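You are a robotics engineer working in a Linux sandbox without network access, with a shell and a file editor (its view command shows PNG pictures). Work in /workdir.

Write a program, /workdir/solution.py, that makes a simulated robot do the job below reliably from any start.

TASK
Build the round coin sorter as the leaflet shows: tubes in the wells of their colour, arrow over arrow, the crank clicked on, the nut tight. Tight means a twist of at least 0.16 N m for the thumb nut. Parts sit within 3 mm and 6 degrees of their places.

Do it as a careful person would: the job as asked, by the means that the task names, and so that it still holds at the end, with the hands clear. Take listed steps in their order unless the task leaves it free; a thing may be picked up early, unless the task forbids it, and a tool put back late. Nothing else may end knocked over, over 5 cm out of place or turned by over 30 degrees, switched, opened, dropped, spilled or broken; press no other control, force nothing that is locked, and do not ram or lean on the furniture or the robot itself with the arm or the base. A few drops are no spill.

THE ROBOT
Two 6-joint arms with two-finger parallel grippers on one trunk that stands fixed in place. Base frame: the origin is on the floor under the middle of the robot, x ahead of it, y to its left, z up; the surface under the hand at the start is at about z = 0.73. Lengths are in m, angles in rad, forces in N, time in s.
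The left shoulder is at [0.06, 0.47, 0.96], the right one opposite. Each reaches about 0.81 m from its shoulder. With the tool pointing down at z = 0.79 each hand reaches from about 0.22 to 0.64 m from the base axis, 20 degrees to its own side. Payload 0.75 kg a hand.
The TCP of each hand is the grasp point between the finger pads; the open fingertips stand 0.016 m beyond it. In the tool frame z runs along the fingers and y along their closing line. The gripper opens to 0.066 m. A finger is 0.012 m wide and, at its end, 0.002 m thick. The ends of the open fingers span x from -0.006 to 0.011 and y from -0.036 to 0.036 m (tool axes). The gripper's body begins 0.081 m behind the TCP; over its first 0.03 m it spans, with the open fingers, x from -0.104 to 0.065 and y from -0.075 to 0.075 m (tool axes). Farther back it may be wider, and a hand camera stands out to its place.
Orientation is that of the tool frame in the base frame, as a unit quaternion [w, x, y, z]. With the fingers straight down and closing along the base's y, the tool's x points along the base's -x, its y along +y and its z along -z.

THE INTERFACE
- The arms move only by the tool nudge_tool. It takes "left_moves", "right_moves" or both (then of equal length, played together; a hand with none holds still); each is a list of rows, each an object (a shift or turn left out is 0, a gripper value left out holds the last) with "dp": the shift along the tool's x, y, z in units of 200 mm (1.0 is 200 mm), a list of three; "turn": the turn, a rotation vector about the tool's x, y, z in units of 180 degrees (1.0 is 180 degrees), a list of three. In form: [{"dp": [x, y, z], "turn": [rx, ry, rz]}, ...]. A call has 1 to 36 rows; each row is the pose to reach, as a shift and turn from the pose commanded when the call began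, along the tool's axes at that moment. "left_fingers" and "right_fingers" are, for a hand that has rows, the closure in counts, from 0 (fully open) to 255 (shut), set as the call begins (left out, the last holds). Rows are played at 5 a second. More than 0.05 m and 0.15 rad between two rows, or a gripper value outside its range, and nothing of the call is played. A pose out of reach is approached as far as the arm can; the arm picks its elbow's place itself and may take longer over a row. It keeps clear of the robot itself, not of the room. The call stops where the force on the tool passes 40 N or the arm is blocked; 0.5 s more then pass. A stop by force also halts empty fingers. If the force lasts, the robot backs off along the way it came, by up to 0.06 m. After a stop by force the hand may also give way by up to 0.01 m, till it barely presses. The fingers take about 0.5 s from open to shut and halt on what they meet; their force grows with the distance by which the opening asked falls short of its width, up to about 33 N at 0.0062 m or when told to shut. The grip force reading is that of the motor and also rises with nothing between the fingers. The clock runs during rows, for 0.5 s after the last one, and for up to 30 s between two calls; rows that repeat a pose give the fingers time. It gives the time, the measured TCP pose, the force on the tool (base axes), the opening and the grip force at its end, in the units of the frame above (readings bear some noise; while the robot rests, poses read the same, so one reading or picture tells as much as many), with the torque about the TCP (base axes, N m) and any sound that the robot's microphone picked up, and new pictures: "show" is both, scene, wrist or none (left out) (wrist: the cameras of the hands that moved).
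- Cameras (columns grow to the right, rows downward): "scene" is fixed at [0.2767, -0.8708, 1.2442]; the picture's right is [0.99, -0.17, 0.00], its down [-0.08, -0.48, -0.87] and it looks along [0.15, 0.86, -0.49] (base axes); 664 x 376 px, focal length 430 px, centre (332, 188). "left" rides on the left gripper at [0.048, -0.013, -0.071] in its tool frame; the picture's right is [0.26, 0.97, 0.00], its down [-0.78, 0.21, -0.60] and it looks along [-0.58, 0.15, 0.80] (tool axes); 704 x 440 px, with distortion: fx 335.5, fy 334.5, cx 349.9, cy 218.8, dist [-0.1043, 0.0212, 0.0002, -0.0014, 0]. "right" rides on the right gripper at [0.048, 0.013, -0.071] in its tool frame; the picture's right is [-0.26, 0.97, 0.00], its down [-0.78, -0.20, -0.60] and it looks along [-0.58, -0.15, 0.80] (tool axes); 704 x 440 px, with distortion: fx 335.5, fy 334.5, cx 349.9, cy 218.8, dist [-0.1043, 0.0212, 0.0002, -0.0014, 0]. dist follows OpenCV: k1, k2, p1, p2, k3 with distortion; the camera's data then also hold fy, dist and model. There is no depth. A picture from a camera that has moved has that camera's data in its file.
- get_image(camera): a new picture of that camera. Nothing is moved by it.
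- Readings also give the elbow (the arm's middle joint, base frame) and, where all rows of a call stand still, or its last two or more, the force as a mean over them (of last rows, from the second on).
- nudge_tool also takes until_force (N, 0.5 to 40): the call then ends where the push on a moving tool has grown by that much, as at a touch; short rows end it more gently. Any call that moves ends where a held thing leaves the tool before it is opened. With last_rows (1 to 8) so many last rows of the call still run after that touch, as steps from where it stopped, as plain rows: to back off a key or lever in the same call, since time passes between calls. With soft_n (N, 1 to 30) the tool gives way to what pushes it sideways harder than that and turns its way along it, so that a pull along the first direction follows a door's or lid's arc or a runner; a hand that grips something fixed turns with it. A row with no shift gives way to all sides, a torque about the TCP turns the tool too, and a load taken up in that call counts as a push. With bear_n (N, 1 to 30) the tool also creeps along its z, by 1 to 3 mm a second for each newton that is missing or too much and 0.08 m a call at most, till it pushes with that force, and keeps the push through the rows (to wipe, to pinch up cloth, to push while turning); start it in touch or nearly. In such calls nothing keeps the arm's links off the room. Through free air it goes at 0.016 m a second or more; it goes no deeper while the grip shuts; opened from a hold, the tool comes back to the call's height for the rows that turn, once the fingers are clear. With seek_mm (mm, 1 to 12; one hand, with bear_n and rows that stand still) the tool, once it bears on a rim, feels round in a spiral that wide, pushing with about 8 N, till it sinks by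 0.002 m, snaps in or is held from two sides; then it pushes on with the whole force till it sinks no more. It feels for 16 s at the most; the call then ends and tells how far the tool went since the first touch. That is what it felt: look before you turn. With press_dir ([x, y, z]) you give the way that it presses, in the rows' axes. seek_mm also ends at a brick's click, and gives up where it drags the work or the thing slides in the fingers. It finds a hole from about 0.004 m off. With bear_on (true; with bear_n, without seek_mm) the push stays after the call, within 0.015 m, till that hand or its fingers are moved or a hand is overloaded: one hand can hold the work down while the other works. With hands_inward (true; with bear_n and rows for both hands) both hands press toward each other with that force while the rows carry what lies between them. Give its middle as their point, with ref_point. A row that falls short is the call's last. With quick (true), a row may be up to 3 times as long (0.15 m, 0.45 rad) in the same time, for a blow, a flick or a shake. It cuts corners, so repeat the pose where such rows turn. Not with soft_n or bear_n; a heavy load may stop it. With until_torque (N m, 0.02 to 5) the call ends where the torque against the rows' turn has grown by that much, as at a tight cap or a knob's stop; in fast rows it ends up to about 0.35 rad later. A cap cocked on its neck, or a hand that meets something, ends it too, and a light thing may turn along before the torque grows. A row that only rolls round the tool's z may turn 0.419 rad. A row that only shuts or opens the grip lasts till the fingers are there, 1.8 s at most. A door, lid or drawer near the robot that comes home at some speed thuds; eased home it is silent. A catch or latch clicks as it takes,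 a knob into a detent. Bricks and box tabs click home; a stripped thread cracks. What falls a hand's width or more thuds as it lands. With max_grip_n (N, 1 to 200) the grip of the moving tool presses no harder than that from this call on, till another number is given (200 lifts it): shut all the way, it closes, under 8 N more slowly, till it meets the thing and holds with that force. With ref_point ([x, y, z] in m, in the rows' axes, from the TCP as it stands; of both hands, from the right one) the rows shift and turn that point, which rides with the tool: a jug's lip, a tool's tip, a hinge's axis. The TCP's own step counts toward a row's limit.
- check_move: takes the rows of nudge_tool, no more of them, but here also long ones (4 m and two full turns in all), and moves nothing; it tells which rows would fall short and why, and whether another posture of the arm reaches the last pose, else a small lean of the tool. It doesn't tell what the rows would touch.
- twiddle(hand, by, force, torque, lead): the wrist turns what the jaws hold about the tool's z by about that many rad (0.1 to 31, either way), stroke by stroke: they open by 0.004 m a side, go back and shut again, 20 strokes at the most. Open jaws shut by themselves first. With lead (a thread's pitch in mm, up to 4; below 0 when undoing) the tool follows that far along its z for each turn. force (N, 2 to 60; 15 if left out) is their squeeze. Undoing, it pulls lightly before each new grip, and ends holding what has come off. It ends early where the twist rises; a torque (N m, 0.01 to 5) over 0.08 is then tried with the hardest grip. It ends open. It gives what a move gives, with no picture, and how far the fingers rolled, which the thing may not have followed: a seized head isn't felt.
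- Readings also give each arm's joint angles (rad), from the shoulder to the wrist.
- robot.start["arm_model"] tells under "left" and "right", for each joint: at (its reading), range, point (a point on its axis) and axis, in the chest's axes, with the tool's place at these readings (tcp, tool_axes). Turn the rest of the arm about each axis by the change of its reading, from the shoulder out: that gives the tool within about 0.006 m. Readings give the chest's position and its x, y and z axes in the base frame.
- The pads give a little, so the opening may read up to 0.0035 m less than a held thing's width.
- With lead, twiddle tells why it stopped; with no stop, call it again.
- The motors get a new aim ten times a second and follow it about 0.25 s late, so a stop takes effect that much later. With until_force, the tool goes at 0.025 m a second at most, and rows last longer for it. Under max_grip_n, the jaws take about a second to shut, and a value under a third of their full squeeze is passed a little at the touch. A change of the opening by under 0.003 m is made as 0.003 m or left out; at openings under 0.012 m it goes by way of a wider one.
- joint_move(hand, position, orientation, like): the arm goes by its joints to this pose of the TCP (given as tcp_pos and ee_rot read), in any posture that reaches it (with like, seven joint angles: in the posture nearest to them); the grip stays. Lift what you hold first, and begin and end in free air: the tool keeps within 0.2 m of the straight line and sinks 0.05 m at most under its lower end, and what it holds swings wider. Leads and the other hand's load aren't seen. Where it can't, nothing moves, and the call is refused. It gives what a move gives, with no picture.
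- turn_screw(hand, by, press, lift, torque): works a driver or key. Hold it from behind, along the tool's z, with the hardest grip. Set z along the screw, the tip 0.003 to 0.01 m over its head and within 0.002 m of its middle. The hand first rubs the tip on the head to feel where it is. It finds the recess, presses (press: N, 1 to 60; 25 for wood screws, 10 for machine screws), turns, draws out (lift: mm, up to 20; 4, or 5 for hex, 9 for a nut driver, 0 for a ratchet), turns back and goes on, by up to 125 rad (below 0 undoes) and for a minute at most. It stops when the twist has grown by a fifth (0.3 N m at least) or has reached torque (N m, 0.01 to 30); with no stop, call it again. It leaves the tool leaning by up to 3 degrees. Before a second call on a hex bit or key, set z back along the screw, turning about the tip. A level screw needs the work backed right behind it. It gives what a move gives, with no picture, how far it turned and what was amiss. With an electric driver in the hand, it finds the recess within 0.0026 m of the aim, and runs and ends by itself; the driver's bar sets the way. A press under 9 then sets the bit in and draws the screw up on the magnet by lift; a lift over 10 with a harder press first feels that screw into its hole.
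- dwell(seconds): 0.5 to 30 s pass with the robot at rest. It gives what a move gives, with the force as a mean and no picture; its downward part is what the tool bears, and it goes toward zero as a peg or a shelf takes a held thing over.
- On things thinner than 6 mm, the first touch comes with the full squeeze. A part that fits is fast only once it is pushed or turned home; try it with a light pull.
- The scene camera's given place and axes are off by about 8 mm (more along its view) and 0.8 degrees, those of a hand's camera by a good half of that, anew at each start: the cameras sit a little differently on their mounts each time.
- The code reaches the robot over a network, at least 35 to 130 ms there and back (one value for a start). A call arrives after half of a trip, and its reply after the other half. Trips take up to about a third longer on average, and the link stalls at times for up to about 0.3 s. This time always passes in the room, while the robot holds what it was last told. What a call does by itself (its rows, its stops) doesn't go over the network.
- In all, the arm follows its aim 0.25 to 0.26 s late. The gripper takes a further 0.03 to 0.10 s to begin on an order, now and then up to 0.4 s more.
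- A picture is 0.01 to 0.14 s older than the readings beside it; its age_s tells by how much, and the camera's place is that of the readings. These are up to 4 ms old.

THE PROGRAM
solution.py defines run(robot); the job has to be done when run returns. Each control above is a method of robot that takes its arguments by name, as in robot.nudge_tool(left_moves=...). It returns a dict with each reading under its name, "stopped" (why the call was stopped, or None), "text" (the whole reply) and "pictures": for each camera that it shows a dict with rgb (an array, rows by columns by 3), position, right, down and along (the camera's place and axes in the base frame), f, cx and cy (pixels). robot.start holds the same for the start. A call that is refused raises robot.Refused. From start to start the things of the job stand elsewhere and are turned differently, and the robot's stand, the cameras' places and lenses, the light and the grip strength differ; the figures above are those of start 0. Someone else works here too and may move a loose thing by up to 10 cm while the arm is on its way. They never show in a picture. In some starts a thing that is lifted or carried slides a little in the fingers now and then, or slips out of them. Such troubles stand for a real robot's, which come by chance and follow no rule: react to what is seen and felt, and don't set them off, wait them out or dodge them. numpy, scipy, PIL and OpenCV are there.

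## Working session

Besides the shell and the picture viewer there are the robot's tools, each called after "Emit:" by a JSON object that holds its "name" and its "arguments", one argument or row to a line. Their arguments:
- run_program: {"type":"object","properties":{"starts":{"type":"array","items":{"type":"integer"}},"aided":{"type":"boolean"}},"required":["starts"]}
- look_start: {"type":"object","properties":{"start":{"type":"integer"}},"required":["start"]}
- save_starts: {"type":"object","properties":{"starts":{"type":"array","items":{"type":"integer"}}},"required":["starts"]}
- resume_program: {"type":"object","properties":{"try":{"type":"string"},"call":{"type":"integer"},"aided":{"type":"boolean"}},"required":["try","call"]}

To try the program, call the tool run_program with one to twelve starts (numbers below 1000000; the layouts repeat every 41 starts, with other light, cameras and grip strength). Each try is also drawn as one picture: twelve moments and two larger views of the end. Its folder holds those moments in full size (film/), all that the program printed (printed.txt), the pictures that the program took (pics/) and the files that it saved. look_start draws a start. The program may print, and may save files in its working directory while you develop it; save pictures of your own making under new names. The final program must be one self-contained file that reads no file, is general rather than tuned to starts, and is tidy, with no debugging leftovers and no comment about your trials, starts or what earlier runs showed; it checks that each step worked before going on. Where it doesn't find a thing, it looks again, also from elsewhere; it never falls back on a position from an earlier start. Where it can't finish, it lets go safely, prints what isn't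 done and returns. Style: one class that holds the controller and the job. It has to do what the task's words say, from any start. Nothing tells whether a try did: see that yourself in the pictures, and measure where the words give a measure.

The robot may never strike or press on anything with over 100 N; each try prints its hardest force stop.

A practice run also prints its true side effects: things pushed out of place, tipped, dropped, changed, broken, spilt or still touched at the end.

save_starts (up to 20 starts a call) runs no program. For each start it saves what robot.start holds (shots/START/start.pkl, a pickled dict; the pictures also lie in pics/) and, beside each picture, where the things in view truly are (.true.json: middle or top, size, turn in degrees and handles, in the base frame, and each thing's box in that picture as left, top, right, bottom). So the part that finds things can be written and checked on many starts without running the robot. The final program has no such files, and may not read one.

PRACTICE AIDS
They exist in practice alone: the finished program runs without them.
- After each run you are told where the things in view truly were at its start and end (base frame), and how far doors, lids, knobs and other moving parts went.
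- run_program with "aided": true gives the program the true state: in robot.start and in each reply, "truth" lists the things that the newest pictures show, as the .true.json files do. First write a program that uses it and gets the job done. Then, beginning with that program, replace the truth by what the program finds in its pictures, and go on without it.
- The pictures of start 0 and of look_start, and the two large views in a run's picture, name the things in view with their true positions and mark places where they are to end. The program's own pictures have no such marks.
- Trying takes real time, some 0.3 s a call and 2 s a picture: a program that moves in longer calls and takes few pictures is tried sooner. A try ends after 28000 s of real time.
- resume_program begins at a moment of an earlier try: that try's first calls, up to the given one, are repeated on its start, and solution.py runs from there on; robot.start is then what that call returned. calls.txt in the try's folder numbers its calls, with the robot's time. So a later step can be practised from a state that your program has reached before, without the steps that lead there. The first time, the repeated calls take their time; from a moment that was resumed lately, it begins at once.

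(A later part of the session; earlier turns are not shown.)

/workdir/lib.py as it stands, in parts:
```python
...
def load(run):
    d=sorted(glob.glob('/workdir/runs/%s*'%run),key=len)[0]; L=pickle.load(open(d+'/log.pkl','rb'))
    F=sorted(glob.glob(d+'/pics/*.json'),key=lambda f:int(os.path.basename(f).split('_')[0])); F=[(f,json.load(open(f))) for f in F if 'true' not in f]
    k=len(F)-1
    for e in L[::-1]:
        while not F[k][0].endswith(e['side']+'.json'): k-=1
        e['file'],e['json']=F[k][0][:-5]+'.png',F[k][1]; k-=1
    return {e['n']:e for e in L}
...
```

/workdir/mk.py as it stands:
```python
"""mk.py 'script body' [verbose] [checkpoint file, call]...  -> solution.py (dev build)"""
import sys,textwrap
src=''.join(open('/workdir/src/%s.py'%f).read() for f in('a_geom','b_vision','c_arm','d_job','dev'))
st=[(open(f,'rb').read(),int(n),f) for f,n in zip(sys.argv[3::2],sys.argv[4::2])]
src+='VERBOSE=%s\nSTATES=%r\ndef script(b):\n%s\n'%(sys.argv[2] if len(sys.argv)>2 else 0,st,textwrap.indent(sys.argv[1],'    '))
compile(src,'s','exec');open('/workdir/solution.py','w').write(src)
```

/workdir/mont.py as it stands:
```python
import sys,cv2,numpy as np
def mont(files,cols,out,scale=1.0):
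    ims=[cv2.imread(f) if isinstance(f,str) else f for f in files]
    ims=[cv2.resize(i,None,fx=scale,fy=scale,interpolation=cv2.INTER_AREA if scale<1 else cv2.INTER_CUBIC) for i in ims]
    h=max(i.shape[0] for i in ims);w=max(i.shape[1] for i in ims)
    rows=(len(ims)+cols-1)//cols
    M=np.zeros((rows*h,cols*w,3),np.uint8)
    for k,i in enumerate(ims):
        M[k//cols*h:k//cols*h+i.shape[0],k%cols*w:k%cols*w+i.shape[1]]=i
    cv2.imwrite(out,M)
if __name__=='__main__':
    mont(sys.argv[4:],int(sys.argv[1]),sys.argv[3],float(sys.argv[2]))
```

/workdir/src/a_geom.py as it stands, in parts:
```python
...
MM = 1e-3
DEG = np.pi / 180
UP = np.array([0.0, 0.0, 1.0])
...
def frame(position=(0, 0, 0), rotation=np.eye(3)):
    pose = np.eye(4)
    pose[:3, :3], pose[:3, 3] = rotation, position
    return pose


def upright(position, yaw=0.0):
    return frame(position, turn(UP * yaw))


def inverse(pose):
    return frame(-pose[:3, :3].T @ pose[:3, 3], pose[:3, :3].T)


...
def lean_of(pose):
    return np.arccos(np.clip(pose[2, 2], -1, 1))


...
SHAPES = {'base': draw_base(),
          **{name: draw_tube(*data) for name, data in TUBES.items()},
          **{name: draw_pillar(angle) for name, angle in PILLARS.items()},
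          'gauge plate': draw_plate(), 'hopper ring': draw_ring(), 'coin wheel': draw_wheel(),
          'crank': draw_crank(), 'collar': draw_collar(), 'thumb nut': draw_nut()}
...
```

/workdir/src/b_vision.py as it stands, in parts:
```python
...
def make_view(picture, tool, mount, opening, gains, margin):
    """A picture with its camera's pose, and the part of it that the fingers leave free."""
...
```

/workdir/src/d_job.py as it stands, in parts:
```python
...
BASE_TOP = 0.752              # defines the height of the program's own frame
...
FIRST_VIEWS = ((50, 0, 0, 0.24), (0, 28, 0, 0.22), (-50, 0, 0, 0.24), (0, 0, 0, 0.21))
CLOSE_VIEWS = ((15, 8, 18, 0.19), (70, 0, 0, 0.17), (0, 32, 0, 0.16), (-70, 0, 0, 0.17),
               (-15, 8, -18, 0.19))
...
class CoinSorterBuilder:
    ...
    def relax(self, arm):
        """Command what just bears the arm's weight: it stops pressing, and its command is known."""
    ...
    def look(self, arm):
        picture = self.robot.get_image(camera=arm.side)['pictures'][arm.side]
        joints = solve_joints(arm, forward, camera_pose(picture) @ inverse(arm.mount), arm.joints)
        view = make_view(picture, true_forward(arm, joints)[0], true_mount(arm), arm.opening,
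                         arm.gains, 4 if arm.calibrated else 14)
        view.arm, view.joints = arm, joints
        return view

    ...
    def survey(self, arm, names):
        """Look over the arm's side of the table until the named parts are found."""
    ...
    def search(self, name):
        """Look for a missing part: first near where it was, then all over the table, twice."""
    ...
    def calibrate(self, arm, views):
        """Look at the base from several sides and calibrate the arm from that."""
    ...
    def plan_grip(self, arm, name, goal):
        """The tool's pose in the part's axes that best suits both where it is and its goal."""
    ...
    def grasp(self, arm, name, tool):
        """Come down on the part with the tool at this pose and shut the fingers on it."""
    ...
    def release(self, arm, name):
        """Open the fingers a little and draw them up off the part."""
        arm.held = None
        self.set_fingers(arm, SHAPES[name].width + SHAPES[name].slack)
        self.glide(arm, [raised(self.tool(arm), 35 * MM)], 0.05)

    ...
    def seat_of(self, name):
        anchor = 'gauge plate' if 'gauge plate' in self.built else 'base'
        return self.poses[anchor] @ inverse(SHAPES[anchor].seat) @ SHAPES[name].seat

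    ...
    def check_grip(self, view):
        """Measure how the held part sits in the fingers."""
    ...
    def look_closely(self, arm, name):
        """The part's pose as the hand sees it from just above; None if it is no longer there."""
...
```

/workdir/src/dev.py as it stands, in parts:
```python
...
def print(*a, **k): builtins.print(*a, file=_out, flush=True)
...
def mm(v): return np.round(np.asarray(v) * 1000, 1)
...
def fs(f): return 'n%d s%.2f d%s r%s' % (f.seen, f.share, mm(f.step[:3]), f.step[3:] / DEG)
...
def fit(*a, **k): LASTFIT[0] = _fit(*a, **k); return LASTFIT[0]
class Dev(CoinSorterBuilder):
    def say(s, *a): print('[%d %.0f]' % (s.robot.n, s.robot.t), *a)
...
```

View /workdir/v/m.png

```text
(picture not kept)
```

```bash
cd /workdir; cat src/b_vision.py
```

```text
# ---------------------------------------------------------------- vision

# Convex pieces that cover a finger, in tool axes and mm; y counts outward from its pad.
FINGER_HULLS = (
    [(8, 0, 16), (8, 2, 16), (-2, 0, 16), (-2, 2, 16), (15, 18, -20), (-10, 18, -20),
     (20, 4, -65), (-17, 4, -65), (20, 30, -50), (-17, 30, -65)],
    [(x, y, z) for y in (5, 27)
     for x, z in ((15, -25), (24, -39), (28.5, -48), (29, -54), (25, -68), (-10, -68))])
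# How many pixels away a fit seeks edges, round by round, from a good guess and from a poor one.
NEAR, FAR = (6, 4, 3, 2, 2), (10, 7, 5, 3, 2, 2)


def camera_pose(picture):
    axes = np.array([picture['right'], picture['down'], picture['along']]).T
    return frame(picture['position'], Rotation.from_matrix(axes).as_matrix())


def pixels(view, points):
    """Where points given in the camera's axes show in the picture."""
    depth = np.maximum(points[..., 2], 1e-3)
    x, y = points[..., 0] / depth, points[..., 1] / depth
    r2 = np.minimum(x * x + y * y, 4)
    fx, fy, cx, cy, k1, k2, p1, p2, k3 = view.lens
    gain = 1 + r2 * (k1 + r2 * (k2 + r2 * k3))
    return np.stack([(x * gain + 2 * p1 * x * y + p2 * (r2 + 2 * x * x)) * fx + cx,
                     (y * gain + p1 * (r2 + 2 * y * y) + 2 * p2 * x * y) * fy + cy], -1)


def sample(image, uv, mode=cv2.INTER_LINEAR):
    rows = np.ascontiguousarray(uv, np.float32).reshape(len(uv), -1, 2)
    values = [cv2.remap(image, rows[i:i + 30000], None, mode) for i in range(0, len(rows), 30000)]
    return np.concatenate(values).reshape(uv.shape[:-1] + image.shape[2:])


def make_view(picture, tool, mount, opening, gains, margin):
    """A picture with its camera's pose, and the part of it that the fingers leave free."""
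    image = cv2.GaussianBlur(picture['rgb'].astype(np.float32), (0, 0), 0.7) * np.float32(gains)
    lens = [picture['f'], picture['fy'], picture['cx'] - 0.5, picture['cy'] - 0.5, *picture['dist']]
    view = Record(image=image, white=255 * gains, lens=[float(v) for v in lens], tool=tool,
                  camera=tool @ mount, fields={})
    free = np.zeros(image.shape[:2], np.uint8)
    free[2:-2, 2:-2] = 1
    for side in (-1, 1):
        for hull in FINGER_HULLS:
            corners = (np.array(hull) * MM + [0, opening / 2, 0]) * [1, side, 1]
            points = np.linspace(corners[:, None], corners[None], 5).reshape(-1, 3)
            points = carry(inverse(mount), points)
            points = points[points[:, 2] > 0.3 * np.hypot(points[:, 0], points[:, 1])]
            hull = cv2.convexHull(pixels(view, points).astype(np.int32))
            cv2.fillConvexPoly(free, hull, 0)
            cv2.polylines(free, [hull], True, 0, 2 * margin)
    view.free = free
    return view


def edge_field(view, blur):
    """The directions of the picture's edges (as doubled angles), spread over `blur` pixels."""
    if blur not in view.fields:
        root = 16 * np.sqrt(view.image + 8)
        gx, gy = cv2.Sobel(root, -1, 1, 0) / 8, cv2.Sobel(root, -1, 0, 1) / 8
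        field = np.dstack([(gx * gx - gy * gy).sum(2), 2 * (gx * gy).sum(2)])
        field *= (view.free / (np.linalg.norm(field, axis=2) + 40))[..., None]
        view.fields[blur] = cv2.GaussianBlur(field, (0, 0), blur)
    return view.fields[blur]


def hidden_by(solid, points, eye, margin):
    """Which points the cylinder, grown by `margin`, hides from the eye (all in its own axes)."""
    ray, start = eye - points, points[:, :2] - solid.centre
    a = (ray[:, :2] ** 2).sum(1) + 1e-12
    b = (start * ray[:, :2]).sum(1)
    chord = np.sqrt(np.maximum(b * b - a * ((start ** 2).sum(1) - (solid.radius + margin) ** 2), 0))
    levels = np.sort((np.array([[solid.low + 0.2 * MM], [solid.high - 0.2 * MM]]) - points[:, 2])
                     / (ray[:, 2] + 1e-12), axis=0)
    enter = np.maximum(np.maximum((-b - chord) / a, levels[0]), 0)
    leave = np.minimum(np.minimum((-b + chord) / a, levels[1]), 1)
    hidden = leave > enter
    for *centre, radius in solid.holes:
        ends = points[:, :2] + np.stack([enter, leave])[..., None] * ray[:, :2]
        hidden &= np.linalg.norm(ends - centre, axis=2).max(0) > radius - margin
    return hidden


def contour(view, things, others=()):
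    """The edges of things, given as (shape, pose), that neither they nor the others hide."""
    eye, samples, owners = view.camera[:3, 3], [], []
    for index, (form, pose) in enumerate(things):
        edges = [form.edges]
        for solid in form.solids:
            if solid.outlined:
                x, y = carry(inverse(pose), eye)[:2] - solid.centre
                spread = np.arccos(min(solid.radius / (np.hypot(x, y) + 1e-9), 1))
                for angle in np.arctan2(y, x) + np.array([-spread, spread]):
                    foot = solid.centre + polar(solid.radius, angle / DEG)
                    if spread > 0.1:
                        edges.append(line((*foot, solid.low), (*foot, solid.high), 2.5 * MM))
        edges = np.vstack(edges)
        samples.append(np.c_[carry(pose, edges[:, :3]), edges[:, 3:] @ pose[:3, :3].T])
        owners.append(np.full(len(edges), index))
    samples, owners = np.vstack(samples), np.concatenate(owners)
    keep = np.ones(len(samples), bool)
    for index, (form, pose) in enumerate([*things, *others]):
        points, local_eye = carry(inverse(pose), samples[:, :3]), carry(inverse(pose), eye)
        margin = np.where(owners == index, -0.3 * MM, 0.8 * MM)
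        for solid in form.solids:
            keep[keep] = ~hidden_by(solid, points[keep], local_eye, margin[keep])
    return samples[keep]


def trace(view, samples, placings):
    """Pixels and unit normals of edge samples under each of a stack of placings."""
    to_camera = (inverse(view.camera) @ placings).astype(samples.dtype)
    axes = to_camera[:, :3, :3].transpose(0, 2, 1)
    points = samples[:, :3] @ axes + to_camera[:, None, :3, 3]
    uv = pixels(view, points)
    along = pixels(view, points + 0.3 * MM * (samples[:, 3:] @ axes)) - uv
    along /= np.hypot(along[..., :1], along[..., 1:]) + 1e-9
    return uv, np.stack([along[..., 1], -along[..., 0]], -1)


def colour_match(view, form, poses):
    """How well, from 0 to 1, the picture has the part's colour where each pose would put it."""
    to_camera = inverse(view.camera) @ poses
    uv = pixels(view, form.painted @ to_camera[:, :3, :3].transpose(0, 2, 1)
                + to_camera[:, None, :3, 3])
    free = sample(view.free, uv, cv2.INTER_NEAREST)
    seen, likeness = sample(view.image, uv) + 6, 0
    for exposure in (1, 1.6):
        wanted = np.minimum(exposure * form.colour, view.white) + 6
        hue = np.linalg.norm(seen / seen.sum(-1, keepdims=True) - wanted / wanted.sum(), axis=-1)
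        light = np.log(seen.sum(-1) / wanted.sum())
        likeness = np.maximum(likeness, np.exp(-0.5 * (hue / 0.1) ** 2 - 0.5 * (light / 0.8) ** 2))
    return (likeness * free).sum(1) / np.maximum(free.sum(1), 0.25 * free.shape[1])


def placed(things, pose):
    return [(form, pose @ at) for form, at in things]


def best_poses(view, things, poses, spacing, count, others=()):
    """The few well separated poses of a stack that best fit the things' edges to the picture."""
    middle = poses[len(poses) // 2]
    samples = contour(view, placed(things, middle), others)
    if len(samples) < 8:
        return []
    samples = samples[np.linspace(0, len(samples) - 1, min(len(samples), 120)).astype(int)]
    distance = np.linalg.norm(samples[:, :3] - view.camera[:3, 3], axis=1).mean()
    field = edge_field(view, round(float(np.clip(0.5 * spacing * view.lens[0] / distance, 1, 5))))
    scores = []
    for chunk in np.array_split(poses, len(poses) // 4000 + 1):
        uv, normal = trace(view, samples.astype(np.float32), chunk @ inverse(middle))
        nx, ny, edge = normal[..., 0], normal[..., 1], sample(field, uv)
        seen = sample(view.free, uv, cv2.INTER_NEAREST).sum(1)
        agreement = edge[..., 0] * (nx * nx - ny * ny) + edge[..., 1] * 2 * nx * ny
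        scores.append(agreement.sum(1) / np.sqrt(np.maximum(seen, 10)))
    scores, best = np.concatenate(scores), []
    while len(best) < count and scores.max() > 0:
        best.append(poses[scores.argmax()])
        scores[np.linalg.norm(poses[:, :3, 3] - best[-1][:3, 3], axis=1) < 2.5 * spacing] = 0
    return best


def nearest_edges(view, uv, normal, reach):
    """How far along each normal the picture has an edge, and whether it has one at all."""
    steps = np.arange(-reach - 1, reach + 1.01, 0.5)
    path = uv[:, None] + steps[:, None] * normal[:, None]
    sideways = normal[:, None, ::-1] * [1, -1]
    left, mid, right = (sample(view.image, path + k * sideways) for k in (-1, 0, 1))
    profile = (left + mid + right) / 3
    slope = np.linalg.norm(profile[:, 2:] - profile[:, :-2], axis=2)
    before, here, after = slope[:, :-2], slope[:, 1:-1], slope[:, 2:]
    across = np.linalg.norm(right - left, axis=2)[:, 2:-2] / 2
    peak = (here >= before) & (here > after) & (here > 1.7 * across) & (here > 2.5)
    peak &= sample(view.free, path[:, 2:-2], cv2.INTER_NEAREST) > 0
    merit = peak * np.sqrt(here) * np.exp(-0.5 * (steps[2:-2] / reach) ** 2)
    pick = (np.arange(len(uv)), merit.argmax(1))
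    a, b, c = before[pick], here[pick], after[pick]
    return steps[2:-2][pick[1]] + 0.25 * (a - c) / np.minimum(a - 2 * b + c, -1e-6), peak[pick]


def fit(view, things, spread, others=(), reaches=NEAR, pivot=None):
    """Move things as one body until their edges lie on the picture's.

    `spread` tells how far they may plausibly shift, and turn about the pivot (six values). The
    result holds that step, the first thing's pose, the number of edge samples in view, and the
    share of them that the picture confirms.
    """
    first = things[0][1]
    origin = frame(first[:3, 3] if pivot is None else pivot)
    total, prior = np.zeros(6), np.diag(1 / np.square(spread))
    result = Record(step=total, pose=first, seen=0, share=0.0, whole=0.0)
    for reach in reaches:
        pose = moved(origin, total)
        samples = contour(view, placed(things, pose @ inverse(origin)), others)
        if len(samples) < 8:
            break
        probes = [moved(origin, total + 1e-5 * e) @ inverse(pose) for e in np.eye(7, 6, -1)]
        uv, normal = trace(view, samples, np.array(probes))
        seen = sample(view.free, uv[0], cv2.INTER_NEAREST) > 0
        if seen.sum() < 8:
            break
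        uv, normal = uv[:, seen], normal[0, seen]
        offset, found = nearest_edges(view, uv[0], normal, reach)
        jacobian = ((uv[1:] - uv[0]) * normal).sum(2).T / 1e-5
        step = np.zeros(6)
        for _ in range(6):
            miss = (offset - jacobian @ step) / max(0.5, reach / 3)
            weighted = jacobian.T * found / (1 + miss ** 2) ** 2 / 0.5 ** 2
            step = np.linalg.solve(weighted @ jacobian + prior, weighted @ offset - prior @ total)
        total = total + step
        confirmed = found & (np.abs(offset - jacobian @ step) < 0.9)
        result = Record(step=total, pose=moved(origin, total) @ inverse(origin) @ first,
                        seen=int(seen.sum()), share=confirmed.mean(), whole=seen.mean())
    return result


def sightings(view, form, centre, radius, yaws, spread, riders=(), count=3):
    """Fits of a part that stands upright near `centre`, the most convincing first.

    `riders` are the things that it carries, in its own axes; the last of them gives the colour.
    """
    things = [(form, np.eye(4)), *riders]
    top, on_top = things[-1]
    spacing = 3 * MM if radius > 30 * MM else 1.5 * MM
    x, y = np.mgrid[-radius:radius + 1e-6:spacing, -radius:radius + 1e-6:spacing].reshape(2, -1)
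    spots = centre + np.c_[x, y, 0 * x]
    if form.period:
        spots, yaws = np.tile(spots, (len(yaws), 1)), np.repeat(yaws, len(spots))
    else:
        toward = view.camera[:3, 3] - spots
        yaws = np.arctan2(toward[:, 1], toward[:, 0])
    poses = np.tile(np.eye(4), (len(spots), 1, 1))
    poses[:, :3, 3] = spots
    poses[:, 0, 0] = poses[:, 1, 1] = np.cos(yaws)
    poses[:, 1, 0], poses[:, 0, 1] = np.sin(yaws), -np.sin(yaws)
    poses = np.concatenate([chunk[colour_match(view, top, chunk @ on_top) > 0.3]
                            for chunk in np.array_split(poses, len(poses) // 4000 + 1)])
    fits = []
    for pose in best_poses(view, things, poses, spacing, count) if len(poses) else ():
        found = fit(view, placed(things, pose), spread, reaches=(8, 6, 4, 3, 2, 2))
        found.colour = colour_match(view, top, found.pose[None] @ on_top)[0]
        fits.append(found)
    return sorted(fits, key=lambda f: -f.share * np.sqrt(f.seen * f.colour))
```

```bash
cd /workdir; cat > x3.py <<'E'
arm=b.arms[0]
for a in b.arms: b.relax(a)
b.calibrate(arm,FIRST_VIEWS); b.calibrate(arm,CLOSE_VIEWS)
b.survey(arm,['gauge plate','hopper ring','crank','collar','thumb nut'])
b.poses['base']=upright((0.40,0.02,BASE_TOP))
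import builtins
for name in ('thumb nut','collar','crank'):
  form=SHAPES[name]
  for dx in (0,-1.5,1.5,-3,3,4.5):
    for sq in (11,200):
        pose=b.look_closely(arm,name)
        if pose is None:
            b.search(name); pose=b.look_closely(arm,name)
        b.poses[name]=pose
        tool=pose@b.plan_grip(arm,name,b.seat_of(name))
        h=-tool[:3,0]*[1,1,0]; h/=np.linalg.norm(h)
        form.squeeze=sq
        ok=b.grasp(arm,name,frame(h*dx*MM)@tool)
        got=(b.tool(arm)[:3,3]-tool[:3,3])@h
        op=arm.opening
        arm.held,arm.grip=name,inverse(b.tool(arm))@pose
        f=b.check_grip(b.look(arm)) if ok else None
        b.say('TRIAL',name,'dx %.1f got %.1f sq %d'%(dx,got/MM,sq),ok,mm(op),'tilt %.0f'%(180-lean_of(tool)/DEG),f and fs(f))
        b.release(arm,name)
E
python3 mk.py "$(cat x3.py)" 0
```

```text
(no output)
```

Emit:
{"name": "run_program", "arguments": {
  "starts": [92,94]
}}

```text
start 92: the program ran to its end; ended at 611 s after 443 calls; force stops 0; side effects: none; picture: runs/043_start92/film.png
truly, at the start (base frame, m): round coin sorter base middle [0.503, 0.059, 0.741], turned -92.0 degrees; five pence tube middle [0.45, 0.428, 0.771], turned -90.0 degrees; one penny tube middle [0.37, 0.494, 0.771], turned -90.0 degrees; twenty pence tube middle [0.45, 0.296, 0.771], turned -90.0 degrees; one pound tube middle [0.37, 0.362, 0.771], turned -90.0 degrees; ten pence tube middle [0.45, 0.494, 0.771], turned -90.0 degrees; two pence tube middle [0.37, 0.428, 0.771], turned -90.0 degrees; fifty pence tube middle [0.37, 0.296, 0.771], turned -90.0 degrees; two pound tube middle [0.45, 0.362, 0.771], turned -90.0 degrees; pillar middle [0.555, 0.35, 0.78], turned -90.0 degrees; pillar middle [0.62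, 0.35, 0.78], turned -90.0 degrees; pillar middle [0.555, 0.29, 0.78], turned -90.0 degrees; pillar middle [0.62, 0.29, 0.78], turned -90.0 degrees; gauge plate middle [0.562, -0.148, 0.766], turned -92.0 degrees; hopper ring middle [0.385, -0.245, 0.746], turned -92.0 degrees; coin wheel middle [0.59, 0.457, 0.747], turned -90.0 degrees
truly, at the end (base frame, m): round coin sorter base middle [0.503, 0.059, 0.741], turned -92.0 degrees; five pence tube middle [0.45, 0.428, 0.771], turned -90.0 degrees; one penny tube middle [0.37, 0.494, 0.771], turned -90.0 degrees; twenty pence tube middle [0.45, 0.296, 0.771], turned -90.0 degrees; one pound tube middle [0.37, 0.362, 0.771], turned -90.0 degrees; ten pence tube middle [0.45, 0.494, 0.771], turned -90.0 degrees; two pence tube middle [0.37, 0.428, 0.771], turned -90.0 degrees; fifty pence tube middle [0.37, 0.296, 0.771], turned -90.0 degrees; two pound tube middle [0.45, 0.362, 0.771], turned -90.0 degrees; pillar middle [0.555, 0.35, 0.78], turned -90.0 degrees; pillar middle [0.62, 0.35, 0.78], turned -90.0 degrees; pillar middle [0.555, 0.29, 0.78], turned -90.0 degrees; pillar middle [0.62, 0.29, 0.78], turned -90.0 degrees; gauge plate middle [0.563, -0.146, 0.766], turned -91.0 degrees; hopper ring middle [0.387, -0.244, 0.746], turned -91.0 degrees; coin wheel middle [0.59, 0.457, 0.747], turned -90.0 degrees
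real 1079 s built 1

start 94: the program ran to its end; ended at 592 s after 429 calls; force stops 0; side effects: none; picture: runs/043_start94/film.png
truly, at the start (base frame, m): round coin sorter base middle [0.507, -0.047, 0.741], turned -92.0 degrees; five pence tube middle [0.45, 0.328, 0.771], turned -90.0 degrees; one penny tube middle [0.37, 0.394, 0.771], turned -90.0 degrees; twenty pence tube middle [0.45, 0.196, 0.771], turned -90.0 degrees; one pound tube middle [0.37, 0.262, 0.771], turned -90.0 degrees; ten pence tube middle [0.45, 0.394, 0.771], turned -90.0 degrees; two pence tube middle [0.37, 0.328, 0.771], turned -90.0 degrees; fifty pence tube middle [0.37, 0.196, 0.771], turned -90.0 degrees; two pound tube middle [0.45, 0.262, 0.771], turned -90.0 degrees; pillar middle [0.555, 0.25, 0.78], turned -90.0 degrees; pillar middle [0.62, 0.25, 0.78], turned -90.0 degrees; pillar middle [0.555, 0.19, 0.78], turned -90.0 degrees; pillar middle [0.62, 0.19, 0.78], turned -90.0 degrees; gauge plate middle [0.562, -0.303, 0.766], turned -92.0 degrees; hopper ring middle [0.385, -0.4, 0.746], turned -92.0 degrees; coin wheel middle [0.59, 0.357, 0.747], turned -90.0 degrees
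truly, at the end (base frame, m): round coin sorter base middle [0.507, -0.047, 0.741], turned -92.0 degrees; five pence tube middle [0.45, 0.328, 0.771], turned -90.0 degrees; one penny tube middle [0.37, 0.394, 0.771], turned -90.0 degrees; twenty pence tube middle [0.45, 0.196, 0.771], turned -90.0 degrees; one pound tube middle [0.37, 0.262, 0.771], turned -90.0 degrees; ten pence tube middle [0.45, 0.394, 0.771], turned -90.0 degrees; two pence tube middle [0.37, 0.328, 0.771], turned -90.0 degrees; fifty pence tube middle [0.37, 0.196, 0.771], turned -90.0 degrees; two pound tube middle [0.45, 0.262, 0.771], turned -90.0 degrees; pillar middle [0.555, 0.25, 0.78], turned -90.0 degrees; pillar middle [0.62, 0.25, 0.78], turned -90.0 degrees; pillar middle [0.555, 0.19, 0.78], turned -90.0 degrees; pillar middle [0.62, 0.19, 0.78], turned -90.0 degrees; gauge plate middle [0.563, -0.304, 0.766], turned -92.0 degrees; hopper ring middle [0.386, -0.401, 0.746], turned -92.0 degrees; coin wheel middle [0.59, 0.357, 0.747], turned -90.0 degrees
real 866 s built 1
```

```bash
cd /workdir; for s in 92 94; do grep TRIAL runs/043_start$s/log.txt | cut -d' ' -f4- | cut -c1-150; echo; done
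```

```text
thumb nut dx 0.0 got 0.3 sq 11 True 26.9 tilt 12 n61 s1.00 d[-0.  -1.1 -0.2] r[0.2 0.2 0.6]
thumb nut dx 0.0 got 0.3 sq 200 True 26.2 tilt 12 n59 s1.00 d[ 0.  -1.  -0.1] r[0.1 0.  0. ]
thumb nut dx -1.5 got -1.9 sq 11 True 26.9 tilt 12 n62 s1.00 d[-0.1  0.1 -0.4] r[0.2 0.  0.8]
thumb nut dx -1.5 got -1.9 sq 200 True 26.2 tilt 12 n59 s1.00 d[-0.3 -0.1 -0.2] r[ 0.1  0.1 -0.3]
thumb nut dx 1.5 got 2.1 sq 11 True 26.9 tilt 12 n61 s0.98 d[-0.1 -1.6 -0. ] r[ 0.2 -0.1  0.6]
thumb nut dx 1.5 got 1.8 sq 200 True 26.2 tilt 12 n59 s1.00 d[ 0.  -0.2 -0.3] r[0.2 0.  0.6]
thumb nut dx -3.0 got -2.2 sq 11 True 26.9 tilt 12 n61 s1.00 d[-0.  -0.7 -0.1] r[ 0.1 -0.1  0.5]
thumb nut dx -3.0 got -2.9 sq 200 True 26.2 tilt 12 n59 s1.00 d[-0.1 -0.4 -0.5] r[ 0.1  0.2 -0.5]
thumb nut dx 3.0 got 4.1 sq 11 True 26.9 tilt 12 n61 s1.00 d[-0.3 -0.3 -0.4] r[0.1 0.  0.4]
thumb nut dx 3.0 got 3.6 sq 200 True 26.2 tilt 12 n58 s1.00 d[-0.7 -1.1 -0.3] r[0.2 0.3 0.5]
thumb nut dx 4.5 got 4.2 sq 11 True 26.9 tilt 12 n60 s1.00 d[ 0.1 -0.2 -0.1] r[0.2 0.  0.6]
thumb nut dx 4.5 got 5.1 sq 200 True 26.2 tilt 12 n59 s1.00 d[-0.7 -0.3 -0.2] r[ 0.1 -0.2 -0.1]
collar dx 0.0 got 1.2 sq 11 True 22.8 tilt 12 n60 s0.98 d[ 0.2 -0.7 -0. ] r[-0.1  0.2 -0.1]
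collar dx 0.0 got 1.8 sq 200 True 22.4 tilt 12 n59 s0.97 d[-1.4  0.7 -0. ] r[-0.2 -0.1  0.3]
collar dx -1.5 got -1.2 sq 11 True 22.8 tilt 12 n57 s1.00 d[-0.2  1.   0.2] r[-0.1  0.  -0.2]
collar dx -1.5 got -1.3 sq 200 True 22.1 tilt 12 n55 s1.00 d[-0.3  0.4  0. ] r[-0.1 -0.  -0.1]
collar dx 1.5 got 1.7 sq 11 True 22.8 tilt 12 n57 s1.00 d[-0.2  2.3  0.3] r[0.1 0.  0.6]
collar dx 1.5 got 2.4 sq 200 True 22.4 tilt 12 n57 s1.00 d[-0.3 -0.4 -0.1] r[-0.1  0.1 -0.1]
collar dx -3.0 got -2.6 sq 11 True 22.8 tilt 12 n58 s1.00 d[-0.1 -0.8 -0.1] r[0.2 0.  0.3]
collar dx -3.0 got -2.9 sq 200 True 22.1 tilt 12 n56 s0.98 d[-0.2 -0.6  0.1] r[-0.1 -0.   0.3]
collar dx 3.0 got 4.1 sq 11 True 22.8 tilt 12 n62 s1.00 d[-0.1 -0.6 -0.1] r[-0.2  0.1 -0.3]
collar dx 3.0 got 3.5 sq 200 True 22.4 tilt 12 n58 s0.98 d[-0.5 -0.8  0.3] r[-0.1  0.1 -0.4]
collar dx 4.5 got 4.2 sq 11 True 22.8 tilt 12 n60 s0.98 d[-0.3  0.7  0.1] r[ 0.  -0.1  0.5]
collar dx 4.5 got 4.7 sq 200 True 22.1 tilt 12 n61 s0.98 d[-0.3 -0.4 -0.1] r[-0.2 -0.2 -0.2]
crank dx 0.0 got -0.6 sq 11 True 35.7 tilt 8 n130 s0.77 d[ 0.2 -0.9 -0.1] r[-0.1 -0.   0.7]
crank dx 0.0 got 0.9 sq 200 True 35.0 tilt 8 n128 s0.79 d[-0.5 -0.4 -0.2] r[-0.3 -0.5 -0.4]
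crank dx -1.5 got -2.0 sq 11 True 35.7 tilt 8 n133 s0.74 d[ 0.6 -0.5 -0.2] r[-0.1 -0.1  2.1]
crank dx -1.5 got -0.7 sq 200 True 35.0 tilt 8 n129 s0.76 d[ 0.8  0.1 -0.4] r[-0.  -0.1  1. ]
crank dx 1.5 got 1.5 sq 11 True 35.4 tilt 8 n128 s0.76 d[ 0.  -1.  -0.4] r[ 0.  -0.2  0.4]
crank dx 1.5 got 1.1 sq 200 True 35.0 tilt 8 n128 s0.77 d[ 0.2  0.5 -0.2] r[-0.4 -0.2 -0.5]
crank dx -3.0 got -3.6 sq 11 True 35.7 tilt 8 n135 s0.76 d[ 0.4  0.2 -0.4] r[-0. -0.  0.]
crank dx -3.0 got -2.0 sq 200 True 35.4 tilt 8 n133 s0.74 d[-2.1 -1.1  2.7] r[ 0.3 -3.3 -2.3]
crank dx 3.0 got 4.9 sq 11 True 36.0 tilt 8 n120 s0.78 d[-0.3 -1.6 -0.3] r[ 0.3 -0.1  0.8]
crank dx 3.0 got 4.4 sq 200 True 35.4 tilt 8 n120 s0.75 d[-1.  -0.2  0.1] r[0.1 0.  0.3]
crank dx 4.5 got 4.2 sq 11 True 36.0 tilt 8 n119 s0.75 d[ 0.3 -0.6 -0.2] r[ 0.1 -0.1  0.3]
crank dx 4.5 got 5.0 sq 200 True 35.4 tilt 8 n122 s0.80 d[-0.1  0.1  0.1] r[ 0.  -0.1 -0.1]

thumb nut dx 0.0 got 1.3 sq 11 True 26.7 tilt 12 n63 s1.00 d[ 0.1 -0.   0.6] r[-0.  -0.5 -0.1]
thumb nut dx 0.0 got -0.2 sq 200 True 26.3 tilt 12 n61 s1.00 d[ 0.9  0.4 -0.1] r[ 0.  -0.1  0.5]
thumb nut dx -1.5 got -0.4 sq 11 True 26.7 tilt 12 n61 s1.00 d[0.1 0.4 0.3] r[-0.  -0.2  0. ]
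thumb nut dx -1.5 got -1.7 sq 200 True 26.2 tilt 12 n58 s1.00 d[0.2 0.4 0.5] r[-0.  -0.2  0.2]
thumb nut dx 1.5 got 3.0 sq 11 True 26.7 tilt 12 n62 s1.00 d[-0.   0.9  0.2] r[ 0.2 -0.4  0.4]
thumb nut dx 1.5 got 2.1 sq 200 True 26.3 tilt 12 n60 s1.00 d[0.1 0.6 0.5] r[-0.1 -0.4 -0.3]
thumb nut dx -3.0 got -3.9 sq 11 True 26.7 tilt 12 n64 s1.00 d[-0.2  1.   0.4] r[-0.8 -0.4  0.2]
thumb nut dx -3.0 got -2.6 sq 200 True 26.2 tilt 12 n60 s1.00 d[0.2 0.4 0.1] r[ 0.2 -0.3  0.2]
thumb nut dx 3.0 got 2.6 sq 11 True 26.7 tilt 12 n63 s1.00 d[0.4 0.8 0.3] r[-0.1 -0.3 -0.1]
thumb nut dx 3.0 got 4.2 sq 200 True 26.3 tilt 12 n62 s1.00 d[-0.4  0.1  0.5] r[-0.1 -0.6  0.2]
thumb nut dx 4.5 got 4.9 sq 11 True 26.7 tilt 12 n62 s0.98 d[0.3 0.6 0.3] r[-0.3 -0.4  0.3]
thumb nut dx 4.5 got 4.0 sq 200 True 26.3 tilt 12 n59 s1.00 d[0.1 1.  0.3] r[-0.3 -0.3  0.2]
collar dx 0.0 got 0.1 sq 11 True 23.0 tilt 12 n59 s1.00 d[0.6 0.2 0.5] r[ 0.1 -0.  -0. ]
collar dx 0.0 got 2.2 sq 200 True 22.4 tilt 12 n59 s1.00 d[-1.1  0.3  0.2] r[ 0.1 -0.3  0.1]
collar dx -1.5 got -1.2 sq 11 True 22.8 tilt 12 n58 s1.00 d[-0.1  1.6  0.1] r[-0.1  0.1 -0.3]
collar dx -1.5 got -1.1 sq 200 True 22.3 tilt 12 n58 s1.00 d[0.2 0.4 0.5] r[ 0.2 -0.  -0.2]
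collar dx 1.5 got 1.0 sq 11 True 23.0 tilt 12 n59 s1.00 d[-0.1  0.5  0.6] r[-0.2 -0.2  0.2]
collar dx 1.5 got 2.3 sq 200 True 22.3 tilt 12 n61 s1.00 d[0.2 0.8 0.4] r[ 0.  -0.1  0.3]
collar dx -3.0 got -3.3 sq 11 True 22.8 tilt 12 n59 s0.97 d[0.  0.6 0.4] r[-0.3 -0.5 -0.2]
collar dx -3.0 got -2.9 sq 200 True 22.3 tilt 12 n58 s0.98 d[1.  0.5 0.2] r[ 0.   0.2 -0.3]
collar dx 3.0 got 3.1 sq 11 True 22.8 tilt 12 n61 s1.00 d[0.5 0.1 0.4] r[ 0.3  0.1 -0.1]
collar dx 3.0 got 3.6 sq 200 True 22.3 tilt 12 n64 s1.00 d[0.6 0.4 0.4] r[ 0.5 -0.2  0. ]
collar dx 4.5 got 5.3 sq 11 True 22.8 tilt 12 n64 s1.00 d[-0.2  1.4  0.2] r[ 0.1 -0.3  1.2]
collar dx 4.5 got 4.6 sq 200 True 22.3 tilt 12 n64 s0.97 d[ 0.2 -0.6  0.3] r[ 0.3 -0.1 -0.5]
crank dx 0.0 got -0.1 sq 11 True 35.6 tilt 8 n128 s0.77 d[0.7 0.1 0.4] r[ 0.2 -0.4 -0.5]
crank dx 0.0 got -0.4 sq 200 True 34.9 tilt 8 n128 s0.78 d[1.  0.4 0.2] r[-0.1 -0.4 -0.9]
crank dx -1.5 got -0.8 sq 11 True 35.7 tilt 8 n128 s0.77 d[0.3 0.3 0.3] r[-0.  -0.3  0.3]
crank dx -1.5 got -1.3 sq 200 True 35.1 tilt 8 n122 s0.74 d[ 1.6 -0.8  0.2] r[ 0.6 -0.3  2.2]
crank dx 1.5 got 1.6 sq 11 True 35.6 tilt 8 n124 s0.79 d[ 0.8 -1.3  0.1] r[ 0.2 -0.4  0.3]
crank dx 1.5 got 0.9 sq 200 True 34.9 tilt 8 n125 s0.82 d[1.4 1.1 0.1] r[-0.2 -0.2 -1.6]
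crank dx -3.0 got -2.9 sq 11 True 35.7 tilt 8 n129 s0.80 d[ 0.4  0.5 -1.4] r[ 0.2 -0.3  0.9]
crank dx -3.0 got -2.6 sq 200 True 35.1 tilt 8 n123 s0.81 d[ 0.4 -0.  -0.2] r[ 0.7 -0.6 -0.4]
crank dx 3.0 got 2.9 sq 11 True 35.6 tilt 8 n124 s0.79 d[ 0.5 -0.   0.1] r[ 0.2 -0.3 -0.4]
crank dx 3.0 got 4.9 sq 200 True 34.9 tilt 8 n124 s0.77 d[-1.   0.5  0.1] r[-0.1 -0.6 -0.7]
crank dx 4.5 got 4.3 sq 11 True 35.4 tilt 8 n122 s0.80 d[0.4 0.6 0.4] r[ 0.1 -0.2 -1. ]
crank dx 4.5 got 5.0 sq 200 True 34.7 tilt 8 n122 s0.76 d[0.5 1.7 0. ] r[-0.4 -0.3 -1.7]
```

```bash
cd /workdir; sed -n 484,489p runs/042_start94/calls.txt; cat > solution.py <<'E'
import numpy as np
def run(robot):
    robot.get_image(camera='right')
    row=[{'dp':[0,0,0]}]*3
    r=robot.nudge_tool(right_moves=row,right_fingers=255,max_grip_n=11,show='wrist')
    print(r['right_opening'],r['right_grasp_force'],r['t'],robot.start['t'])
E
```

```text
484 837.8 s get_image
485 839.3 s nudge_tool
486 840.9 s nudge_tool
487 842.3 s nudge_tool
488 845.5 s nudge_tool
489 847.0 s nudge_tool
```

Emit:
{"name": "resume_program", "arguments": {
  "try": "042_start94",
  "call": 487
}}

```text
start 94: the program ran to its end; ended at 846 s after 2 calls; force stops 0; side effects: cs right is still touched; picture: runs/044_start94/film.png
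truly, at the start (base frame, m): round coin sorter base middle [0.507, -0.047, 0.741], turned -92.0 degrees; five pence tube middle [0.45, 0.328, 0.771], turned -90.0 degrees; one penny tube middle [0.37, 0.394, 0.771], turned -90.0 degrees; twenty pence tube middle [0.45, 0.196, 0.771], turned -90.0 degrees; one pound tube middle [0.37, 0.262, 0.771], turned -90.0 degrees; ten pence tube middle [0.45, 0.394, 0.771], turned -90.0 degrees; two pence tube middle [0.37, 0.328, 0.771], turned -90.0 degrees; fifty pence tube middle [0.37, 0.196, 0.771], turned -90.0 degrees; two pound tube middle [0.45, 0.262, 0.771], turned -90.0 degrees; pillar middle [0.555, 0.25, 0.78], turned -90.0 degrees; pillar middle [0.62, 0.25, 0.78], turned -90.0 degrees; pillar middle [0.555, 0.19, 0.78], turned -90.0 degrees; pillar middle [0.62, 0.19, 0.78], turned -90.0 degrees; gauge plate middle [0.562, -0.303, 0.766], turned -92.0 degrees; hopper ring middle [0.385, -0.4, 0.746], turned -92.0 degrees; coin wheel middle [0.59, 0.357, 0.747], turned -90.0 degrees
truly, at the end (base frame, m): round coin sorter base middle [0.402, 0.029, 0.741], turned -94.0 degrees; five pence tube middle [0.355, 0.013, 0.773], turned -93.0 degrees; one penny tube middle [0.381, -0.018, 0.773], turned -95.0 degrees; twenty pence tube middle [0.42, -0.021, 0.773], turned -95.0 degrees; one pound tube middle [0.45, 0.005, 0.773], turned -96.0 degrees; ten pence tube middle [0.454, 0.045, 0.773], turned -94.0 degrees; two pence tube middle [0.428, 0.074, 0.773], turned -95.0 degrees; fifty pence tube middle [0.387, 0.078, 0.773], turned -94.0 degrees; two pound tube middle [0.358, 0.051, 0.773], turned -92.0 degrees; pillar middle [0.461, -0.038, 0.784], turned -99.0 degrees; pillar middle [0.337, -0.029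, 0.784], turned -97.0 degrees; pillar middle [0.471, 0.086, 0.784], turned -91.0 degrees; pillar middle [0.346, 0.095, 0.784], turned -99.0 degrees; gauge plate middle [0.396, 0.029, 0.848], turned -94.0 degrees; hopper ring middle [0.404, 0.028, 0.832], turned -94.0 degrees; coin wheel middle [0.404, 0.028, 0.833], turned -94.0 degrees
0.0004 0.1 845.6 842.3
```

```bash
cd /workdir; ls runs/044_start94/pics | tail; python3 - <<'E'
import cv2,glob,numpy as np,os
F=sorted(glob.glob('/workdir/runs/044_start94/pics/*right.png'),key=lambda f:int(os.path.basename(f).split('_')[0]))[-2:]
cv2.imwrite('/workdir/v/m.png',np.hstack([cv2.imread(f) for f in F]))
E
```

```text
538_right.json
538_right.png
539_right.json
539_right.png
```

View /workdir/v/m.png

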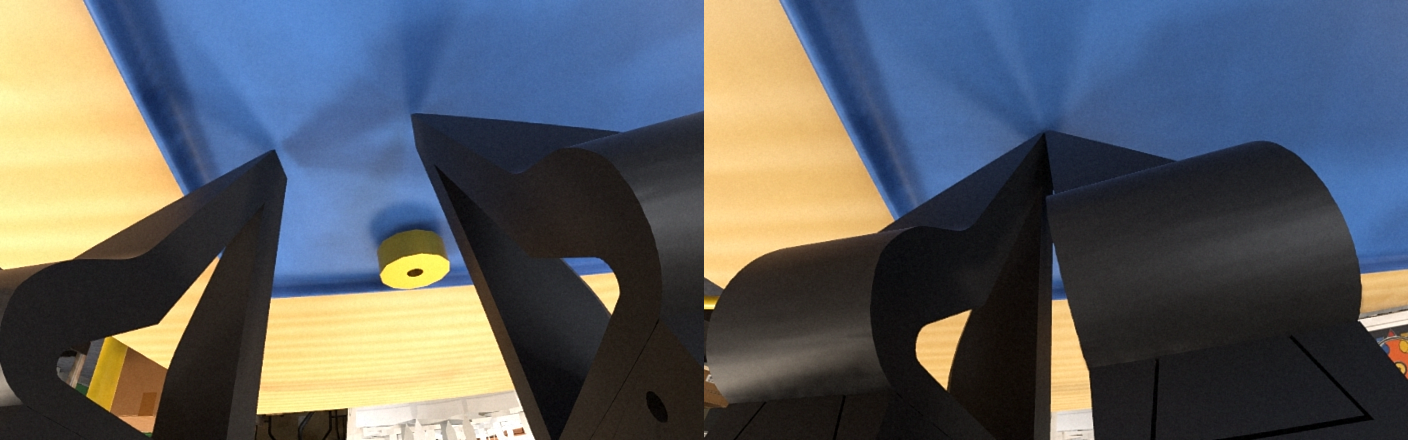

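```bash
cd /workdir; cat > t31.py <<'E'
from lib import *
spread = np.r_[[0.02] * 3, 0.08, 0.08, 0.2]
B,P=SHAPES['base'],SHAPES['gauge plate']
for r in sys.argv[1:]:
  for d in sorted(glob.glob('runs/%s*'%r)):
    L=load(d[5:]); st=pickle.load(open(d+'/ck_purple_tube.pkl','rb'))
    out=[]
    for n,e in L.items():
        for v in st['base_views']:
            if v.arm.side==e['side'] and np.abs(v.joints-e['joints']).max()<1e-9:
                j=dict(e['json']); j['rgb']=cv2.imread(e['file'])[:,:,::-1]
                view=make_view(j,e['tool'],inverse(e['tool'])@e['camera'],e['opening'],e['gains'],14 if len(out)<8 else 4)
                pose=view.camera@v.base
                f=fit(view,[(B,pose)],spread); p=fit(view,[(P,pose@frame(-4*MM*UP))],spread)
                out.append('%.2f/%.2f'%(f.share,p.share))
    print(d[5:],*out)
E
python3 t31.py 042
```

```text
042_start100 0.91/0.42 0.95/0.45 0.93/0.47 0.95/0.44 0.97/0.48 0.92/0.43 0.94/0.44 0.96/0.45 0.97/0.42 0.96/0.45 0.93/0.44 0.95/0.44 0.95/0.45 0.94/0.46 0.96/0.45 0.96/0.46 0.93/0.42 0.97/0.44 0.97/0.44 0.96/0.43 0.97/0.48 0.96/0.46
042_start101 0.95/0.44 0.96/0.45 0.91/0.43 0.97/0.44 0.98/0.50 0.98/0.49 0.99/0.47 0.95/0.48 0.96/0.47 0.97/0.49 0.90/0.43 0.96/0.46 0.95/0.43 0.94/0.44 0.96/0.47 0.96/0.45 0.94/0.44 0.98/0.47 0.97/0.46 0.97/0.45 0.97/0.47 0.96/0.46
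042_start123 0.93/0.45 0.96/0.49 0.94/0.49 0.97/0.47 0.98/0.52 0.95/0.46 0.97/0.46 0.97/0.46 0.97/0.48 0.98/0.46 0.94/0.47 0.96/0.49 0.97/0.47 0.96/0.49 0.97/0.49 0.98/0.49 0.96/0.46 0.98/0.45 0.97/0.47 0.96/0.46 0.97/0.47 0.96/0.46
042_start91 0.89/0.40 0.94/0.43 0.90/0.44 0.96/0.41 0.95/0.46 0.96/0.45 0.97/0.46 0.92/0.46 0.96/0.44 0.97/0.51 0.94/0.41 0.95/0.43 0.94/0.44 0.95/0.43 0.96/0.46 0.96/0.45 0.95/0.43 0.97/0.46 0.96/0.48 0.96/0.45 0.97/0.50 0.97/0.48
042_start92 0.94/0.44 0.96/0.48 0.94/0.46 0.96/0.45 0.97/0.48 0.97/0.47 0.98/0.48 0.95/0.48 0.96/0.47 0.97/0.50 0.96/0.44 0.97/0.45 0.97/0.47 0.98/0.45 0.96/0.48 0.98/0.47 0.96/0.45 0.98/0.47 0.95/0.45 0.98/0.46 0.97/0.48 0.96/0.47
042_start93 0.93/0.46 0.96/0.47 0.94/0.45 0.98/0.50 0.97/0.50 0.98/0.48 0.97/0.49 0.93/0.48 0.98/0.50 0.97/0.50 0.95/0.46 0.97/0.48 0.98/0.48 0.92/0.46 0.94/0.52 0.97/0.48 0.97/0.48 0.96/0.48 0.97/0.50 0.93/0.47 0.96/0.50 0.97/0.50
042_start94 0.88/0.44 0.98/0.50 0.96/0.49 0.98/0.51 0.98/0.53 0.95/0.50 0.97/0.47 0.97/0.46 0.97/0.49 0.97/0.49 0.95/0.48 0.98/0.51 0.98/0.49 0.98/0.48 0.98/0.51 0.99/0.52 0.97/0.48 0.99/0.48 0.98/0.48 0.98/0.46 0.97/0.47 0.97/0.47
042_start95 0.91/0.41 0.94/0.42 0.93/0.44 0.96/0.43 0.96/0.46 0.97/0.47 0.99/0.48 0.95/0.45 0.96/0.47 0.98/0.48 0.93/0.42 0.96/0.43 0.95/0.44 0.96/0.42 0.96/0.44 0.97/0.46 0.96/0.45 0.98/0.47 0.96/0.47 0.97/0.43 0.96/0.48 0.96/0.46
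042_start96 0.98/0.45 0.95/0.47 0.96/0.45 0.98/0.47 0.98/0.48 0.90/0.42 0.93/0.42 0.95/0.45 0.95/0.43 0.96/0.48 0.93/0.46 0.97/0.46 0.97/0.45 0.98/0.46 0.97/0.47 0.98/0.46 0.93/0.42 0.96/0.44 0.95/0.48 0.96/0.46 0.96/0.48 0.95/0.46
042_start97 0.96/0.43 0.96/0.45 0.92/0.42 0.98/0.44 0.97/0.46 0.95/0.49 0.98/0.50 0.96/0.50 0.97/0.51 0.98/0.52 0.92/0.42 0.95/0.43 0.95/0.42 0.94/0.45 0.97/0.46 0.97/0.45 0.96/0.50 0.98/0.52 0.97/0.52 0.97/0.49 0.97/0.52 0.97/0.51
042_start98 0.73/0.95 0.77/0.96 0.72/0.95 0.72/0.97 0.78/0.97 0.96/0.45 0.97/0.45 0.96/0.44 0.95/0.47 0.97/0.46 0.97/0.52 0.92/0.47 0.96/0.51 0.97/0.48 0.98/0.52 0.97/0.52 0.96/0.44 0.98/0.44 0.97/0.47 0.97/0.45 0.96/0.48 0.95/0.45
042_start99 0.97/0.55 0.96/0.53 0.97/0.49 0.98/0.51 0.98/0.53 0.92/0.44 0.96/0.46 0.97/0.45 0.96/0.45 0.96/0.45 0.94/0.51 0.96/0.49 0.95/0.47 0.97/0.49 0.97/0.49 0.98/0.52 0.96/0.44 0.97/0.45 0.97/0.46 0.96/0.44 0.97/0.44 0.95/0.43
```

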